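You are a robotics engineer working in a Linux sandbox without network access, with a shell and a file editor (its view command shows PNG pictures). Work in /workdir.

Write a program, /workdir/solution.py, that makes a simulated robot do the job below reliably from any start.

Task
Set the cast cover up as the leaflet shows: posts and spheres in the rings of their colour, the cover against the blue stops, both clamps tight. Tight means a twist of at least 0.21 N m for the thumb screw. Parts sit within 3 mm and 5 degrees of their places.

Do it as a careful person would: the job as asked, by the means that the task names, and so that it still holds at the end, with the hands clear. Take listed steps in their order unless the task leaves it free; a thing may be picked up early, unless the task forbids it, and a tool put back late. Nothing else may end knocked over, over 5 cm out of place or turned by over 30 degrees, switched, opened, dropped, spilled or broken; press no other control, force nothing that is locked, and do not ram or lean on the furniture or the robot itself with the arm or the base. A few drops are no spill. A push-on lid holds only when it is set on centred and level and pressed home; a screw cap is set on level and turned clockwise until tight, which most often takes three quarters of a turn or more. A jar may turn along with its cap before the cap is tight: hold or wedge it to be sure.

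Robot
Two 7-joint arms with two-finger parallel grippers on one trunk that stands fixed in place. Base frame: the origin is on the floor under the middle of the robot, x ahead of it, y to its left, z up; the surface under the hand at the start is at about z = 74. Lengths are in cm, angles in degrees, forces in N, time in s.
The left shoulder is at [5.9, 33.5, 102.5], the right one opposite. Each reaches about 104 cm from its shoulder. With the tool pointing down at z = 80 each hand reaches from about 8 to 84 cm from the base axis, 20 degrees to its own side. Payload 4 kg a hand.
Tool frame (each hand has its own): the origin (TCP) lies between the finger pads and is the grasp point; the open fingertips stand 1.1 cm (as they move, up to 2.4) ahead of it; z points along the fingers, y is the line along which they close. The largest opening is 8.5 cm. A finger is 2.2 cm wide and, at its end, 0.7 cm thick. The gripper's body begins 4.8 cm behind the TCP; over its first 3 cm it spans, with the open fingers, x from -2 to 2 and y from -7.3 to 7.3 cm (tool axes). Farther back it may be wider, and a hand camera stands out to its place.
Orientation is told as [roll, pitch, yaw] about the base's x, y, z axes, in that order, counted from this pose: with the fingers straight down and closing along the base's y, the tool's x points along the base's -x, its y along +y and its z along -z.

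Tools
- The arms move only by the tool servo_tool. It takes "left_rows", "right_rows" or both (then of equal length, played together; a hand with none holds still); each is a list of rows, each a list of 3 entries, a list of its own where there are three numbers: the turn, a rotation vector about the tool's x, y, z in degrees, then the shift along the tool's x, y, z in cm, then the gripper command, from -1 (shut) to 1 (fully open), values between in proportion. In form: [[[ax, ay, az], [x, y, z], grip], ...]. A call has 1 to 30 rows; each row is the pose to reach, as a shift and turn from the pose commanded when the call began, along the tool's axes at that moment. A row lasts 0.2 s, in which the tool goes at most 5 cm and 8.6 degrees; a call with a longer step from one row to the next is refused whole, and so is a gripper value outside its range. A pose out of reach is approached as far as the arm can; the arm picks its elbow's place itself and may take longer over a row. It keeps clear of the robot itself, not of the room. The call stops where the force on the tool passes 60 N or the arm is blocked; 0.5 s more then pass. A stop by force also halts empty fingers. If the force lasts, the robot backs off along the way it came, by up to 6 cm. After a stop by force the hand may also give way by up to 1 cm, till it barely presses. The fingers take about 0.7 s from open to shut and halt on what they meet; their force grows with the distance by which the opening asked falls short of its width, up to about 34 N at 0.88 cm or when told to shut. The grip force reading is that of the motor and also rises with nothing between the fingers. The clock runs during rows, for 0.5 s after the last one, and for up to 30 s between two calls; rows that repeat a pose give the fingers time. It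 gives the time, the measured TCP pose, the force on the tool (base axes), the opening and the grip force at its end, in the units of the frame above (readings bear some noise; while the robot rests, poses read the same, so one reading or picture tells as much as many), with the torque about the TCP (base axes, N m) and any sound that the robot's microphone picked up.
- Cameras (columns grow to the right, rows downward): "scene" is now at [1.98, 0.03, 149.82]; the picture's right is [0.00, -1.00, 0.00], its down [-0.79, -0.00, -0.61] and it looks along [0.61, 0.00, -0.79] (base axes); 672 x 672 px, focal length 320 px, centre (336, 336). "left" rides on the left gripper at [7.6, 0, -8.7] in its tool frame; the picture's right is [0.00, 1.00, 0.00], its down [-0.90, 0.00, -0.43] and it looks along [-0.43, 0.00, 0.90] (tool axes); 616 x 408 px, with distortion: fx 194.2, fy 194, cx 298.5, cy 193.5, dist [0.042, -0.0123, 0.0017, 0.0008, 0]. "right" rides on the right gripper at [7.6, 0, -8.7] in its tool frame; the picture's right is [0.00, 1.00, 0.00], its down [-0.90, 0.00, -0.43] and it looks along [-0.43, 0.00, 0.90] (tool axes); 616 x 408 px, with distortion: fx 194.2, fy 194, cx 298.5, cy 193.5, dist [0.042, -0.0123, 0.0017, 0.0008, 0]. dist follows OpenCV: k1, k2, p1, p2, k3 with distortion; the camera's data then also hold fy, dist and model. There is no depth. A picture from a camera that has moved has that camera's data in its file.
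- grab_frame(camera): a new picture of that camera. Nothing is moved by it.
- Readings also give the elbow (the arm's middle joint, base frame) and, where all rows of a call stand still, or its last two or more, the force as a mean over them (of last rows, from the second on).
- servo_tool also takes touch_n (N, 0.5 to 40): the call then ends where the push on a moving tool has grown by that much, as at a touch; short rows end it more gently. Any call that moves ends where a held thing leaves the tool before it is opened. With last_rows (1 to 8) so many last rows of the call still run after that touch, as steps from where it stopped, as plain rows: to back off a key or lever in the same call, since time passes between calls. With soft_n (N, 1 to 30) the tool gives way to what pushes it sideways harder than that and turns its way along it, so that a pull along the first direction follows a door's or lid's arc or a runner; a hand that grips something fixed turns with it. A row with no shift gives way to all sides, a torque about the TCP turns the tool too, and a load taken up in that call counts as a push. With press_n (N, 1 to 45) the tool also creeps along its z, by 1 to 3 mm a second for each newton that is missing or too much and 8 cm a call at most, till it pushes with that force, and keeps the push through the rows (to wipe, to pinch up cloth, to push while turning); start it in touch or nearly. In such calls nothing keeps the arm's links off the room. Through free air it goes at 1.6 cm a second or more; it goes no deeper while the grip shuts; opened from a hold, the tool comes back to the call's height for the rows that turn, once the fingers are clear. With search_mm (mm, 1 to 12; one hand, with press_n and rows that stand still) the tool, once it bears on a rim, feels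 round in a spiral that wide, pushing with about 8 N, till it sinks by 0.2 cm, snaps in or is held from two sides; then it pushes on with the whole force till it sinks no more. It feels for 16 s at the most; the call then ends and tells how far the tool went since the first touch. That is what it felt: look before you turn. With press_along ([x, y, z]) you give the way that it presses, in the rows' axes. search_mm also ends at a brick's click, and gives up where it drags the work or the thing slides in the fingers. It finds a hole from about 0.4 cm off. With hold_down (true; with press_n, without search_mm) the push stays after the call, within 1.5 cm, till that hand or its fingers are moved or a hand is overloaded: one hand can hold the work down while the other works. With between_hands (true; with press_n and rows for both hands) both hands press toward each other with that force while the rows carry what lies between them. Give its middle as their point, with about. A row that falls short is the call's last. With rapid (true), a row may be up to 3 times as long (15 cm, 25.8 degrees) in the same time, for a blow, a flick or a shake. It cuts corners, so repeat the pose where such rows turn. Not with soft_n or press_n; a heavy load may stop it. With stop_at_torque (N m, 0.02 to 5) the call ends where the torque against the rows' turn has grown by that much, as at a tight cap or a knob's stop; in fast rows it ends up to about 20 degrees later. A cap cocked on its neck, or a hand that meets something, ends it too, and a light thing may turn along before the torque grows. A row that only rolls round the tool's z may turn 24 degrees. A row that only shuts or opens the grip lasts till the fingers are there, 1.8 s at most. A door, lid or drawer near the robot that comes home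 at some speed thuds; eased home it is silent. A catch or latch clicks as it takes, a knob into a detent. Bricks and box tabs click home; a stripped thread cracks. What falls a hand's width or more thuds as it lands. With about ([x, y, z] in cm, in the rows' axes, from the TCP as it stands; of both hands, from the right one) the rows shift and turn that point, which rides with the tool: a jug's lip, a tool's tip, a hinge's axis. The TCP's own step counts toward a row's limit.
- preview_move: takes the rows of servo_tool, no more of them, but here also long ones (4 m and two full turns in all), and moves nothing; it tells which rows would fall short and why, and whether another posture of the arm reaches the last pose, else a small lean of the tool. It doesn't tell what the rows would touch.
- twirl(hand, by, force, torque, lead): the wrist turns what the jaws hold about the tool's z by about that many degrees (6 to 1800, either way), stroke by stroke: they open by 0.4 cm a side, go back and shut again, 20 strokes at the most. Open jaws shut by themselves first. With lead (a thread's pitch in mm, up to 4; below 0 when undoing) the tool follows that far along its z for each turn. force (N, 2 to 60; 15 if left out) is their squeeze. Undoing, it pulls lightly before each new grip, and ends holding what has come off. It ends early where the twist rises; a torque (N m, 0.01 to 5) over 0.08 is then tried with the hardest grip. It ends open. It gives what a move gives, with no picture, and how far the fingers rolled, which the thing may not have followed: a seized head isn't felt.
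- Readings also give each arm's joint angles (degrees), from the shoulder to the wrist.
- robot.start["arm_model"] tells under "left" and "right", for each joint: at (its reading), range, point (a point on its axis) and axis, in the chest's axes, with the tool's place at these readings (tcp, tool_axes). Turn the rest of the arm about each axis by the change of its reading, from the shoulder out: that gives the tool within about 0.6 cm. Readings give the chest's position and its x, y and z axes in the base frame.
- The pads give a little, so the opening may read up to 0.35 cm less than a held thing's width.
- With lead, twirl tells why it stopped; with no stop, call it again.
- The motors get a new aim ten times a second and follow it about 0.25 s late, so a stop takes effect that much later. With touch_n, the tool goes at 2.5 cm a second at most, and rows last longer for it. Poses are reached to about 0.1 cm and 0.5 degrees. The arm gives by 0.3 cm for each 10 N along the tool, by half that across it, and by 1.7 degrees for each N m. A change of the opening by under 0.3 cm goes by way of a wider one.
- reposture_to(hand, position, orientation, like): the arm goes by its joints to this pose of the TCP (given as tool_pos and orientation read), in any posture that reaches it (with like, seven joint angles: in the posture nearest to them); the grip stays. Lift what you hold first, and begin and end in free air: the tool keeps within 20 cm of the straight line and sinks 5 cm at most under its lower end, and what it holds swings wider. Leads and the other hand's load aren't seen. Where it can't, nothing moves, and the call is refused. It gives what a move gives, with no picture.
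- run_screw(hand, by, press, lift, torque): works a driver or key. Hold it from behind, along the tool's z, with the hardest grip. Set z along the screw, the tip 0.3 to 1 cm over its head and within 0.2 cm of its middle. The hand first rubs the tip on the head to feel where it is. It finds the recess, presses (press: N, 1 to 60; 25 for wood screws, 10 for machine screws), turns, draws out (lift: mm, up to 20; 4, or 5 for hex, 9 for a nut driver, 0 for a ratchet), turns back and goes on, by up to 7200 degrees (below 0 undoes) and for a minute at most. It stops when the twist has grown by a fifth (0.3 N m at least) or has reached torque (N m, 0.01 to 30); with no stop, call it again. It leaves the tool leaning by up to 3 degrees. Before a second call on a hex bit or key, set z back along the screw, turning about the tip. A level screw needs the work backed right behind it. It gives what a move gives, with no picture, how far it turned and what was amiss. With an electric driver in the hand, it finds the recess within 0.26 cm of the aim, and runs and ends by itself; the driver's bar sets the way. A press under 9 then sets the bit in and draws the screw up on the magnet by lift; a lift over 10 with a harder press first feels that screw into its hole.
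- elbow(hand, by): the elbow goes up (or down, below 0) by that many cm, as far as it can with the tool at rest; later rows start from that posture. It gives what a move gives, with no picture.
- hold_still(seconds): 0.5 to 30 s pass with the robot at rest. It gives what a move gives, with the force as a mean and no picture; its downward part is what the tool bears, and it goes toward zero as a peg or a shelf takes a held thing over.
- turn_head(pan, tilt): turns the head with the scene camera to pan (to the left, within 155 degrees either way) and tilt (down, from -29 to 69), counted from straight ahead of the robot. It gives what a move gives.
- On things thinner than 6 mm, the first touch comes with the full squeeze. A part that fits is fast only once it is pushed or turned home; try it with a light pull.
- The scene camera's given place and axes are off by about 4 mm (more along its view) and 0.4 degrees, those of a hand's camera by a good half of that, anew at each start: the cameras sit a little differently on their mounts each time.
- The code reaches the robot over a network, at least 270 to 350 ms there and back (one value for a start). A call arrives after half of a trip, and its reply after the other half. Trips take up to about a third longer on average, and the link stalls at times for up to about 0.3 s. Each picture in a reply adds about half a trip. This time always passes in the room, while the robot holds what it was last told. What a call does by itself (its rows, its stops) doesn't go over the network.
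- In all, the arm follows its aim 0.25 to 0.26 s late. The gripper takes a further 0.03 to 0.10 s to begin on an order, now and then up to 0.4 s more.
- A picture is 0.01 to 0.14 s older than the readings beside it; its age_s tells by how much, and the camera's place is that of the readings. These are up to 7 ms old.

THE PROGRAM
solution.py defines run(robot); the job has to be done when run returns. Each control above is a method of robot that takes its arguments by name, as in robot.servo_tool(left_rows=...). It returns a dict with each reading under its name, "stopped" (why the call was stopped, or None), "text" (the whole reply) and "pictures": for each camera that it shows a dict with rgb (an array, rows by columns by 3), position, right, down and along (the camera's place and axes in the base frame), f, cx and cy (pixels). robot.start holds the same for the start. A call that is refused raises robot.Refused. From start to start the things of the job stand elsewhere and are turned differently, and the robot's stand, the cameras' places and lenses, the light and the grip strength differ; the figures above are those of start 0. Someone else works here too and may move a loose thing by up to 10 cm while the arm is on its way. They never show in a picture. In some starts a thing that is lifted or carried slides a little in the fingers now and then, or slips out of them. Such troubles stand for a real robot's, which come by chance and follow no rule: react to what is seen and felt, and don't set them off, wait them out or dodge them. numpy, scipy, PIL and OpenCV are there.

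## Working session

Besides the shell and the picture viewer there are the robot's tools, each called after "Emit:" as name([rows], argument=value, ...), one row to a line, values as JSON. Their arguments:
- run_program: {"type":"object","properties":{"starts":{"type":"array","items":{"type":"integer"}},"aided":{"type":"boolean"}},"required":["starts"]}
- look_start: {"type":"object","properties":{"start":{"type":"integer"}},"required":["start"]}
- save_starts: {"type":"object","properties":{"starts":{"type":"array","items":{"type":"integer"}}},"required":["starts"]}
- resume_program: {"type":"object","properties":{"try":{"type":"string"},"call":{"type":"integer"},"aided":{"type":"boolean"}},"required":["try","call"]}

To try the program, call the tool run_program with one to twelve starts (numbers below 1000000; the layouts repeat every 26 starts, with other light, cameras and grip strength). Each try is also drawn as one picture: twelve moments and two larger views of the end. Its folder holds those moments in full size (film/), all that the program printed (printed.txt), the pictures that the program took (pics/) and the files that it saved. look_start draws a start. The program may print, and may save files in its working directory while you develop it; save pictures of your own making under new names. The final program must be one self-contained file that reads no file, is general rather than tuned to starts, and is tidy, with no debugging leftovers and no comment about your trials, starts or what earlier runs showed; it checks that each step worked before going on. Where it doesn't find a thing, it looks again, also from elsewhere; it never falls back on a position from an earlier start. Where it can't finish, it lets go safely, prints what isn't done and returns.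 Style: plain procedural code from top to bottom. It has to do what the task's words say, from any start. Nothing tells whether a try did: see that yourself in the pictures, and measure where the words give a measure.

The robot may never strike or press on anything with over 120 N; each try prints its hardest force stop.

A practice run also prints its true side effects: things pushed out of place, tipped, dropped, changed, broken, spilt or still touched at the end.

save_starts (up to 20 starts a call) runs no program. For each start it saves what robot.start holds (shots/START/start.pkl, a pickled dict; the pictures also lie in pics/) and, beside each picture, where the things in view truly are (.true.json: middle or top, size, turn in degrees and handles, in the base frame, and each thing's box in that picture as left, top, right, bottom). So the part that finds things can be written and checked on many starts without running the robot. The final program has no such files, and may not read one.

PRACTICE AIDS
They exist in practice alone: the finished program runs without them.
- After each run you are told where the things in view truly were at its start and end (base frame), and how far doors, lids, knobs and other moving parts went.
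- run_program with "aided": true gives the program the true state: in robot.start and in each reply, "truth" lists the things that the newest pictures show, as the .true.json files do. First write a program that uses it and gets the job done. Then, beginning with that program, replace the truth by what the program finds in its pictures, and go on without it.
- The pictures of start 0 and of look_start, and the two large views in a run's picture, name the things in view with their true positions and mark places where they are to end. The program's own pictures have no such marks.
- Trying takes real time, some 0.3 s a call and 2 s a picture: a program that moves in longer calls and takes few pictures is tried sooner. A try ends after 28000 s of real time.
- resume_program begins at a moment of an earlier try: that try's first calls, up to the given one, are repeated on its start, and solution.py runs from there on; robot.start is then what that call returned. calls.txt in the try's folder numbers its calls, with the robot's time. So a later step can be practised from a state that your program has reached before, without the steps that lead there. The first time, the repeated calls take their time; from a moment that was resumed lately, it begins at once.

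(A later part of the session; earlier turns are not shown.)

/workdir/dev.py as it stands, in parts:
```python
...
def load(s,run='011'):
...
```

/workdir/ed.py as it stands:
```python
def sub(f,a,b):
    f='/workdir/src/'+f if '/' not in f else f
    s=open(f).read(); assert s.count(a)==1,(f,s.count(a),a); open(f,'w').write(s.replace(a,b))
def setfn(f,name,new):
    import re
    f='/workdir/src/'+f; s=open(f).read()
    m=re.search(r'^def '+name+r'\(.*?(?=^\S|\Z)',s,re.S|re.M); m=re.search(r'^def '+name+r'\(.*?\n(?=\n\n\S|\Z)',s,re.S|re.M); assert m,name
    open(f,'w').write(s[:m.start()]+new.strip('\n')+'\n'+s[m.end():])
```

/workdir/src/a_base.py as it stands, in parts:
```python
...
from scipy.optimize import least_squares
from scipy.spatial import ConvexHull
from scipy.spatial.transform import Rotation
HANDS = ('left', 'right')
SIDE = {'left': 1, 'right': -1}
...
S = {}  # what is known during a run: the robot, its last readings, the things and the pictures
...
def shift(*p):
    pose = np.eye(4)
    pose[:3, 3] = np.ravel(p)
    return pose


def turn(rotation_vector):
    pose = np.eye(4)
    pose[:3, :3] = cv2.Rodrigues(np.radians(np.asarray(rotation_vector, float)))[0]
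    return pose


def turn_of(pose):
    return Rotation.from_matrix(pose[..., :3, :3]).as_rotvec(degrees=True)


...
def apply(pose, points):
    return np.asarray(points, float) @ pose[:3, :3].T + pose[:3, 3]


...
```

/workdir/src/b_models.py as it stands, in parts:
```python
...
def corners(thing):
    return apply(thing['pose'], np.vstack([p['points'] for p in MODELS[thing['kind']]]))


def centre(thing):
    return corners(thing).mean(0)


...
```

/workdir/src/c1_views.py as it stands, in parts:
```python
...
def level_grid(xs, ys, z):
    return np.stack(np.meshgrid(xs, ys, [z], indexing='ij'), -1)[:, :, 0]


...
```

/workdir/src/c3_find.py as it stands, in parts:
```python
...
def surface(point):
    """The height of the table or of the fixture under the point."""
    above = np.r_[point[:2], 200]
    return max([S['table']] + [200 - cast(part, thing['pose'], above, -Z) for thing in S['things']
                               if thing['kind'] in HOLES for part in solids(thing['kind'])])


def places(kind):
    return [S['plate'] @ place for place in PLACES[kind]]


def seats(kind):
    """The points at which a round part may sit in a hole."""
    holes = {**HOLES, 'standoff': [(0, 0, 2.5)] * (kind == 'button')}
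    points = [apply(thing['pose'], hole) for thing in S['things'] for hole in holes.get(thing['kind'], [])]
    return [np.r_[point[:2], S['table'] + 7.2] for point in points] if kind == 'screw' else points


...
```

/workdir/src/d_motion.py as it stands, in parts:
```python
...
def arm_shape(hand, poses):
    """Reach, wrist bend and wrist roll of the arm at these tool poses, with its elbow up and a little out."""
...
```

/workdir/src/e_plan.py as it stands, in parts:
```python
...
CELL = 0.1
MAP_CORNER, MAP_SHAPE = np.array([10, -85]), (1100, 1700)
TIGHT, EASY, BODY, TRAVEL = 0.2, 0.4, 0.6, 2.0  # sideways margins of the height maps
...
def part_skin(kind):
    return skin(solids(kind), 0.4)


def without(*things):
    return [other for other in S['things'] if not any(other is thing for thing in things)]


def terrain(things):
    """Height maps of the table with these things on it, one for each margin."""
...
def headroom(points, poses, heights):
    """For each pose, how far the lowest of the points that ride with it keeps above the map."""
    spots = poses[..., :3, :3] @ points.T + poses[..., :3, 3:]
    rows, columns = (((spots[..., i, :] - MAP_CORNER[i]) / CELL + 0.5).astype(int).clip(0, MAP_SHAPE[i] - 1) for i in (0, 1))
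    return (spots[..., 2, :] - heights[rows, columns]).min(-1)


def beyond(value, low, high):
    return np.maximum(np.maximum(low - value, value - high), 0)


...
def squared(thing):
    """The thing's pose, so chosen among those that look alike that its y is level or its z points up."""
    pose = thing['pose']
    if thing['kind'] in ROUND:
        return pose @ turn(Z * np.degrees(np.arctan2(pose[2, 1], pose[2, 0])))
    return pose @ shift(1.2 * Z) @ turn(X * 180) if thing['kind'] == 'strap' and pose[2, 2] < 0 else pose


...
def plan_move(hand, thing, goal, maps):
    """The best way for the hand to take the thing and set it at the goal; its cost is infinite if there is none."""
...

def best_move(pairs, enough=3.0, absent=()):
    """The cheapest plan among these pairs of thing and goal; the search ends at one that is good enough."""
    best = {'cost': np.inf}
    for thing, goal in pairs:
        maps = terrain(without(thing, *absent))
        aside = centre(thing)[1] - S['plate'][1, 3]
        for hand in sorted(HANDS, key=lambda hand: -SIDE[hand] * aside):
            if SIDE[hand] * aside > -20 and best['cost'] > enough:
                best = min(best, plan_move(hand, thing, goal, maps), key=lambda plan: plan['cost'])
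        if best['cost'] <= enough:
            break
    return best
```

```bash
cd /workdir; export OMP_NUM_THREADS=1; cat > src/f_choose.py <<'E'


# ---------------------------------------------------------------- choosing the next move

def lies_at(thing, place):
    """Whether the thing is at this place, as closely as the job needs."""
    kind = thing['kind']
    error = inv(place) @ squared(thing)
    tilt = np.degrees(np.arccos(min(error[2, 2], 1)))
    if kind == 'screw':
        tip = apply(error, -6.4 * Z)
        return norm(tip[:2]) < 0.6 and tilt < 9 and -0.4 < error[2, 3] < 1.2 and any(
            norm(apply(strap['pose'], SCREW_REACH * X) - place[:3, 3]) < 2 for strap in S['things'] if strap['kind'] == 'strap')
    if kind in ROUND:
        return norm(error[:3, 3]) < 0.3 and tilt < 6
    return norm(error[:2, 3]) < 0.25 and abs(error[2, 3]) < 0.3 and norm(turn_of(error)) < 4.5


def placed(thing):
    return thing['kind'] in PLACES and any(lies_at(thing, place) for place in places(thing['kind']))


def loose_parts():
    return [thing for thing in S['things'] if thing['kind'] in PLACES and not placed(thing)]


def open_places(kind):
    return [place for place in places(kind) if not any(lies_at(thing, place) for thing in S['things'] if thing['kind'] == kind)]


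def spacing(thing, other):
    """How far apart two things are, seen from above."""
    a, b = (apply(t['pose'], part_skin(t['kind']))[:, :2] for t in (thing, other))
    return cKDTree(a).query(b)[0].min()


def in_the_way(kind, place, margin=0.5):
    return [thing for thing in loose_parts() if spacing(thing, {'kind': kind, 'pose': place}) < margin]


def free_spots(maps, near):
    """A few roomy spots on the table, the better ones first."""
    grid = level_grid(*[corner + CELL * np.arange(0, count, 5) for corner, count in zip(MAP_CORNER, MAP_SHAPE)], S['table'])
    local = apply(inv(S['plate']), grid)[..., :2]
    free = (maps[TIGHT][::5, ::5] < S['table'] + 0.1) & ((local > S['edges'][0] + 2) & (local < S['edges'][1] - 2)).all(-1)
    room = cv2.distanceTransform(np.uint8(free), cv2.DIST_L2, 5) * 5 * CELL
    merit = np.minimum(room, 7.5) - 0.03 * norm(grid - near, axis=-1) - 0.2 * (beyond(grid[..., 0], 38, 62) + beyond(grid[..., 1], -45, 45))
    spots = []
    for _ in range(8):
        cell = np.unravel_index(merit.argmax(), merit.shape)
        spots.append((grid[cell], room[cell]))
        merit[norm(grid - grid[cell], axis=-1) < 9] = -np.inf
    return spots


def parking(thing, maps):
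    """Goals at which the thing may wait: empty holes if it stands upright, or else lying on the table."""
    kind, goals = thing['kind'], []
    if kind in ROUND and thing['pose'][2, 2] > 0.9:
        holes = [seat for seat in seats(kind) if abs(seat[1] - S['plate'][1, 3]) > 15 and norm(seat - thing['pose'][:3, 3]) > 2]
        holes = [seat for seat in holes if kind != 'screw' or surface(seat) > S['table'] + 3]
        holes = [seat for seat in holes if headroom(seat[None], np.eye(4), maps[TRAVEL]) + seat[2] * 0 > surface(seat) * -1 + seat[2] - 0.2]
        goals += [{'pose': shift(seat), 'hole': True} for seat in sorted(holes, key=lambda seat: norm(seat - centre(thing)))[:6]]
    lying = turn(Y * LYING_TILT.get(kind, 90)) if kind in ROUND else np.eye(4)
    attitudes = [turn(X * 40), turn(X * -40)] if kind == 'strap' and abs(thing['pose'][2, 1]) > 0.7 else [lying]
    for spot, room in free_spots(maps, centre(thing)):
        for yaw in 0, 45, -45, 90, -90, 135, -135, 180:
            for attitude in attitudes:
                poses = []
                for turned in turn(Z * (yaw + 180)) @ attitude, turn(Z * (yaw + 180)) @ lying:
                    points = corners({'kind': kind, 'pose': turned})
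                    poses.append(shift(spot - np.r_[(points.min(0) + points.max(0))[:2] / 2, points[:, 2].min()]) @ turned)
                if room > 3 and headroom(part_skin(kind), poses[1], maps[BODY]) > -0.05:
                    goals.append({'pose': poses[0], 'rest': poses[1], 'hole': False, 'penalty': 0.5 * beyond(room, 6, np.inf)})
    return goals


def plan_parking(thing, goals=(), absent=()):
    """The best plan that parks the thing such that it can go on to one of the goals, or at least be picked up again."""
    maps = terrain(without(thing, *absent))
    best = {'cost': np.inf}
    for count, spot in enumerate(parking(thing, maps)):
        if best['cost'] < 4 + 0.15 * count:
            break
        first = best_move(thing, [spot], maps)
        cost = first['cost'] + spot.get('penalty', 0)
        if cost < best['cost']:
            waiting = {'kind': thing['kind'], 'pose': spot.get('rest', spot['pose'])}
            cost += min(best_move(waiting, goals, maps)['cost'], 12 if not goals else np.inf) if goals else 0
            if cost < best['cost']:
                best = dict(first, cost=cost)
    return best


def plan_part(thing, kind_goals, absent=()):
    """The best first move on the thing's way to one of the goals: straight there, or by way of a parking spot."""
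    direct = best_move(thing, kind_goals, terrain(without(thing, *absent)))
    if direct['cost'] < 6:
        return direct
    return min(direct, plan_parking(thing, kind_goals, absent), key=cost_of)


def goals_for(thing):
    """The open places for the thing that nothing else blocks, the nearest first."""
    kind = thing['kind']
    free = [place for place in open_places(kind) if all(other is thing for other in in_the_way(kind, place))]
    return [{'pose': place, 'hole': True} for place in sorted(free, key=lambda place: norm(place[:3, 3] - centre(thing)))]


def next_plan(kind):
    """The next move toward setting the parts of this kind: first whatever is in the way, then a part itself."""
    later = list(PLACES)[list(PLACES).index('cover') + 1:]
    blockers = [thing for place in open_places('cover') for thing in in_the_way('cover', place, 1) if thing['kind'] in later]
    blockers += [thing for place in open_places(kind) for thing in in_the_way(kind, place) if thing['kind'] != kind]
    for thing in blockers:
        plan = plan_parking(thing, [{'pose': place, 'hole': True} for place in open_places(thing['kind'])], [t for t in blockers if t is not thing][:0])
        plan = plan if plan['cost'] < np.inf else plan_parking(thing)
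        if plan['cost'] < np.inf:
            return plan
    parts = [thing for thing in loose_parts() if thing['kind'] == kind]
    best = {'cost': np.inf}
    for thing in sorted(parts, key=lambda thing: -SIDE[S['hand']] * centre(thing)[1]):
        best = min(best, best_move(thing, goals_for(thing), terrain(without(thing))), key=cost_of)
        if best['cost'] < 3:
            return best
    if best['cost'] > 6:
        best = min([best, *[plan_parking(thing, goals_for(thing)) for thing in parts]], key=cost_of)
    if best['cost'] < 10:
        return best
    for thing in parts + blockers:
        for other in sorted(loose_parts(), key=lambda other: spacing(thing, other)):
            if other is not thing and spacing(thing, other) < 6 and plan_parking(thing, absent=[other])['cost'] < min(best['cost'], 99) - 4:
                plan = plan_parking(other)
                if plan['cost'] < np.inf:
                    return plan
    return best
E
python - <<'E'
from ed import *
setfn('e_plan.py','best_move','''
def cost_of(plan):
    return plan['cost']


def best_move(thing, goals, maps):
    """The cheapest plan that takes the thing to one of the goals; the search ends at one that is good enough."""
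    best = {'cost': np.inf}
    aside = centre(thing)[1] - S['plate'][1, 3]
    for hand in sorted(HANDS, key=lambda hand: -SIDE[hand] * aside):
        for goal in goals:
            if SIDE[hand] * aside > -20 and best['cost'] > 3:
                best = min(best, plan_move(hand, thing, goal, maps), key=cost_of)
    return best
''')
sub('a_base.py',"import ConvexHull","import ConvexHull, cKDTree")
sub('f_choose.py',"headroom(seat[None], np.eye(4), maps[TRAVEL]) + seat[2] * 0 > surface(seat) * -1 + seat[2] - 0.2]","headroom(np.r_[seat[:2], surface(seat)][None], np.eye(4), maps[TRAVEL]) > -0.2]")
sub('f_choose.py',"cost += min(best_move(waiting, goals, maps)['cost'], 12 if not goals else np.inf) if goals else 0","cost += best_move(waiting, goals, maps)['cost'] if goals else 0")
sub('f_choose.py',", [t for t in blockers if t is not thing][:0])",")")
E
cat > t11.py <<'E'
from dev import *
def lean(p): return np.degrees(np.arccos(-p[2,2]))*np.sign(p[2,0]+1e-9)
for s in eval(sys.argv[1]):
    V,F,T=load(s); S['things']=pickle.load(open(f'v/things{s}.pkl','rb')); S['failures']=[]; S['hand']='left'; S['edges']=np.array([[-20,-64.5],[40,64.5]]); print('==',s,S['plate'][:2,3])
    for t in S['things'][1:]:
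        low=corners(t)[:,2].min()
        if low<S['table']-0.05: t['pose']=shift(0,0,S['table']-low)@t['pose']
    n=0
    for kind in PLACES:
        while open_places(kind) and any(t['kind']==kind for t in loose_parts()) and n<40:
            t0=time.time(); p=next_plan(kind); n+=1
            if p['cost']<np.inf:
                t,g=p['thing'],p['goal']; park=not any(np.allclose(g['pose'],q) for q in places(t['kind']))
                if p['cost']>float(sys.argv[2]) or park: print('  %-9s t%3.0f %-5s cost %.1f lean %3.0f %3.0f gap %.2f'%(t['kind'],tilt(t),p['hand'],p['cost'],lean(p['pick']),lean(p['put']),(p['opening']-p['width'])/2),np.round(arm_shape(p['hand'],p['pick'])),np.round(arm_shape(p['hand'],p['put'])),(centre(t)-S['plate'][:3,3])[:2].round(),'%.1f s'%(time.time()-t0),*(('PARK',g['hole'],(g['pose'][:2,3]-S['plate'][:2,3]).round()) if park else ()))
                t['pose']=g.get('rest',g['pose']); S['hand']=p['hand']
            else:
                t=[t for t in loose_parts() if t['kind']==kind][0]; print('  %-9s t%3.0f NONE'%(kind,tilt(t)),(centre(t)-S['plate'][:3,3])[:2].round(),'%.1f s'%(time.time()-t0)); t['pose']=open_places(kind)[0]
    print('  moves',n,flush=True)
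E
(python t11.py "[0,1,2,3,5,6]" 3.5 > v/o1.txt 2>&1 &  python t11.py "[8,11,16,18,22,24]" 3.5 > v/o2.txt 2>&1; wait); cat v/o1.txt v/o2.txt
```

```text
== 0 [51.97 -4.05]
  strap     t180 left  cost 3.1 lean   0   0 gap 0.90 [64. 66. -4.] [ 42.  38. -32.] [ 1. -5.] 0.3 s PARK False [-3. 44.]
  strap     t  0 left  cost 4.0 lean   0   0 gap 0.90 [ 56.  54. 137.] [ 59.  56. -12.] [-1.  6.] 0.1 s PARK False [14. 47.]
  standoff  t180 right cost 6.8 lean -30  60 gap 0.90 [ 58.  73. -40.] [ 64.  41. 117.] [-15.  17.] 6.9 s PARK False [-12.  51.]
  standoff  t 90 left  cost 3.5 lean -30  60 gap 0.90 [ 54.  71. -32.] [ 58.  65. 132.] [-11.  52.] 0.2 s
  button    t  0 left  cost 4.9 lean -20 -20 gap 0.40 [ 61.  76. -25.] [54. 53. 80.] [ 3. 32.] 1.3 s
  button    t 90 right cost 6.7 lean  10  10 gap 0.90 [64. 57. 49.] [ 67.  64. -66.] [15.  2.] 7.8 s PARK False [18. -7.]
  button    t 90 right cost 5.5 lean  60 -30 gap 0.90 [  65.   64. -120.] [54. 49. 79.] [18. -7.] 0.4 s
  screw     t 82 right cost 4.2 lean -26  60 gap 0.40 [ 65.  64. -46.] [  62.   72. -122.] [ 25. -35.] 0.5 s
  screw     t 82 right cost 3.7 lean  -8  -9 gap 0.40 [  63.   59. -110.] [59. 65.  6.] [ 18. -30.] 0.3 s PARK False [  8. -44.]
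  sphere    t 72 NONE [  5. -31.] 2.6 s
  moves 24
== 1 [46.98  5.94]
  button    t 90 left  cost 5.7 lean   0   0 gap 0.90 [50. 46. 36.] [65. 65. 51.] [ 8. 20.] 2.1 s PARK False [18.  2.]
  button    t 90 right cost 5.3 lean  60 -30 gap 0.90 [  61.   46. -124.] [ 60.  81. -36.] [18.  1.] 0.3 s
  post      t 90 left  cost 3.6 lean -30  60 gap 0.90 [63. 89. -1.] [ 57.  58. 129.] [ 5. 27.] 0.8 s
  post      t 90 left  cost 4.6 lean   0  15 gap 0.90 [52. 48.  1.] [  59.   70. -111.] [10. 30.] 1.5 s PARK False [10. 22.]
  strap     t  7 NONE [ 18. -39.] 0.7 s
  screw     t 82 NONE [ -5. -17.] 15.2 s
  moves 22
== 2 [46.95  5.91]
  strap     t  0 right cost 1.7 lean   0   0 gap 0.90 [57. 56. 94.] [46. 42. 29.] [ 2. -2.] 0.2 s PARK False [  6. -44.]
  strap     t 88 right cost 7.0 lean  -8  50 gap 0.90 [65. 73.  7.] [ 55.  64. -43.] [ 22. -29.] 0.7 s PARK False [ 10. -45.]
  moves 22
== 3 [52.01 -8.98]
  strap     t  0 left  cost 4.3 lean -20 -20 gap 0.90 [69. 73. 87.] [ 55.  49. -83.] [ 6. -8.] 0.2 s PARK False [ 7. 46.]
  standoff  t 90 left  cost 3.9 lean  10  10 gap 0.90 [ 63.  55. -47.] [46. 38. 78.] [16. 13.] 1.0 s PARK False [-2. 48.]
  screw     t 98 left  cost 2.6 lean -17   9 gap 0.50 [64. 58. 42.] [ 60.  59. 101.] [ -7. -15.] 0.6 s PARK False [ 8. 21.]
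  moves 23
/workdir/t11.py:2: RuntimeWarning: invalid value encountered in arccos
  def lean(p): return np.degrees(np.arccos(-p[2,2]))*np.sign(p[2,0]+1e-9)
== 5 [42.   10.99]
  strap     t  0 right cost 1.8 lean   0   0 gap 0.90 [57. 56. 51.] [43. 40. 39.] [-0. -0.] 0.2 s PARK False [  9. -44.]
  button    t 90 left  cost 5.7 lean nan   0 gap 0.90 [ 53.  49. -46.] [55. 52. 55.] [16. 13.] 12.5 s PARK False [18. 13.]
  button    t 90 left  cost 5.6 lean  50 -40 gap 0.90 [ 57.  55. 125.] [ 62.  89. -37.] [18. 13.] 0.8 s
  post      t 90 left  cost 1.6 lean -10 -10 gap 0.90 [ 46.  51. -13.] [ 50.  38. 134.] [ 5. 21.] 9.3 s PARK False [20. 16.]
  button    t 90 left  cost 6.3 lean   0   0 gap 0.50 [ 42.  38. 106.] [56. 53. 51.] [ 5. 18.] 3.3 s PARK False [18.  7.]
  button    t 90 left  cost 5.6 lean  60 -30 gap 0.90 [ 57.  58. 134.] [ 60.  79. -38.] [18.  8.] 0.3 s
  post      t180 left  cost 5.6 lean -60  30 gap 0.90 [ 44.  47. -31.] [54. 41. 97.] [ 3. 42.] 6.4 s PARK False [18.  9.]
  moves 25
== 6 [57.03  6.  ]
  standoff  t180 left  cost 6.5 lean  40 -50 gap 0.90 [ 56.  36. 103.] [ 43.  34. -37.] [ 9. 46.] 3.9 s PARK False [-8. 45.]
  button    t 90 right cost 6.0 lean   0   0 gap 0.90 [64. 63. 74.] [ 50.  46. -67.] [-14.  13.] 2.7 s PARK False [ -2. -45.]
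  button    t 90 right cost 5.7 lean  50 -40 gap 0.90 [  59.   69. -130.] [ 46.  53. -51.] [ -2. -46.] 0.2 s
  post      t 90 left  cost 4.0 lean -10 -10 gap 0.90 [ 62.  70. -19.] [ 53.  45. 112.] [ 5. 25.] 1.3 s PARK False [ 7. 44.]
  strap     t  0 left  cost 4.9 lean  30  30 gap 0.90 [69. 62. 82.] [54. 37. 72.] [17. -3.] 0.1 s
  screw     t 82 right cost 3.0 lean -24 -19 gap 0.90 [ 61.  40. -93.] [63. 79. 11.] [ 16. -12.] 8.7 s PARK False [  3. -45.]
  screw     t 81 NONE [  3. -18.] 11.2 s
  sphere    t 73 NONE [  5. -30.] 3.1 s
  moves 24
== 8 [62.01  5.94]
  strap     t  0 right cost 3.4 lean  10  10 gap 0.90 [ 65.  62. -58.] [53. 39. 24.] [  4. -10.] 0.4 s PARK False [  3. -46.]
  standoff  t 90 right cost 6.4 lean -40 -40 gap 0.90 [ 65.  52. -87.] [ 46.  71. -22.] [17. -5.] 4.4 s PARK False [-11. -51.]
  button    t180 left  cost 16.6 lean -30  60 gap 0.40 [43. 63. 15.] [ 54.  53. 137.] [-17.  30.] 4.5 s PARK False [-6. 52.]
  button    t 90 left  cost 6.5 lean -10 -10 gap 0.90 [58. 62. 39.] [  59.   50. -122.] [-6. 51.] 2.4 s PARK False [ 0. 50.]
  button    t 90 left  cost 5.6 lean  60 -30 gap 0.90 [ 57.  53. 132.] [50. 43. 79.] [-0. 51.] 0.3 s
  post      t180 left  cost 6.2 lean  40 -50 gap 0.90 [ 61.  51. 103.] [ 62.  79. -48.] [ 7. 42.] 7.4 s PARK False [-9. 45.]
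  strap     t  0 right cost 5.7 lean  10  10 gap 0.90 [ 67.  61. -35.] [ 56.  57. 120.] [ 12. -17.] 0.3 s PARK False [ -0. -43.]
  screw     t 82 NONE [ 25. -21.] 2.3 s
  moves 25
== 11 [42.04 -9.01]
  strap     t180 left  cost 3.4 lean   0   0 gap 0.90 [59. 58.  1.] [ 48.  44. -29.] [ 2. -2.] 0.2 s PARK False [13. 46.]
  standoff  t 90 right cost 3.9 lean -40  50 gap 0.90 [ 48.  73. -20.] [  53.   56. -129.] [-15.  16.] 0.7 s
  standoff  t 90 left  cost 4.7 lean   0   0 gap 0.90 [47. 43. 22.] [39. 36. 61.] [ 3. 17.] 1.2 s PARK False [ 1. 52.]
  strap     t  0 right cost 3.6 lean -10 -10 gap 0.90 [49. 53. 44.] [  63.   57. -114.] [  4. -12.] 0.1 s PARK False [20. 19.]
  screw     t 82 right cost 2.9 lean -17 -17 gap 0.50 [42. 35. 27.] [64. 59. 41.] [  6. -18.] 0.4 s PARK False [15. 19.]
  moves 24
== 16 [47.04  5.97]
  strap     t  0 left  cost 2.5 lean   0   0 gap 0.90 [56. 54. 52.] [ 66.  68. -82.] [ 3. -6.] 0.2 s PARK False [20.  2.]
  strap     t 32 left  cost 5.2 lean  40  20 gap 0.50 [64. 39. 29.] [62. 39. -5.] [ 16. -16.] 0.3 s PARK False [15. -7.]
  moves 22
== 18 [51.97  1.02]
  strap     t  0 left  cost 2.8 lean   0   0 gap 0.90 [ 55.  53. -27.] [ 47.  43. -19.] [-2.  0.] 0.1 s PARK False [ 2. 44.]
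  button    t 90 right cost 7.5 lean   0   0 gap 0.50 [63. 63.  7.] [ 47.  43. 111.] [-10.  16.] 4.2 s PARK False [ -1. -44.]
  button    t 90 right cost 5.8 lean  60 -30 gap 0.90 [  60.   79. -137.] [ 46.  54. -54.] [ -1. -44.] 0.3 s
  screw     t 82 right cost 4.7 lean -22  60 gap 0.40 [ 30.  47. -22.] [  63.   70. -120.] [-11. -42.] 0.8 s
  screw     t 82 right cost 5.1 lean -53  30 gap 0.90 [32. 29. 36.] [ 52.  47. -94.] [-18. -21.] 0.2 s
  sphere    t 83 NONE [  3. -25.] 2.7 s
  moves 22
== 22 [47.05  1.06]
  strap     t  0 left  cost 3.6 lean   0   0 gap 0.90 [65. 67. 34.] [ 56.  53. -36.] [ 10. -10.] 0.1 s PARK False [18. 20.]
  post      t 90 NONE [-4. 16.] 12.3 s
  screw     t 81 right cost 3.4 lean  -9  -9 gap 0.50 [  50.   41. -121.] [38. 44. -9.] [  8. -18.] 0.7 s PARK False [ -7. -45.]
  moves 22
== 24 [57.   10.98]
  strap     t  0 right cost 2.9 lean   0   0 gap 0.90 [  61.   61. -108.] [51. 47. 29.] [-1. -9.] 0.2 s PARK False [  2. -44.]
  standoff  t 90 left  cost 6.0 lean   0  15 gap 0.90 [ 67.  70. -13.] [ 63.  48. 114.] [15.  7.] 7.5 s PARK False [19.  8.]
  standoff  t 90 left  cost 6.6 lean -40 -40 gap 0.90 [ 53.  81. -15.] [ 64.  33. 106.] [-20.  30.] 2.2 s PARK False [-12. -50.]
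  post      t 90 left  cost 5.1 lean -30  60 gap 0.50 [66. 92. 23.] [  54.   80. -145.] [ 3. 30.] 0.2 s
  strap     t  0 right cost 5.2 lean  20  20 gap 0.40 [ 41.  26. -78.] [ 68.  60. -43.] [-13. -29.] 0.1 s
  screw     t 82 right cost 3.6 lean -24 -19 gap 0.90 [  68.   48. -110.] [63. 79. 16.] [20. -9.] 0.3 s PARK False [  3. -44.]
  sphere    t 62 left  cost 5.3 lean -26 -60 gap 0.50 [ 56.  62. -27.] [ 55.  50. -47.] [ -3. -15.] 0.3 s
  moves 24
```

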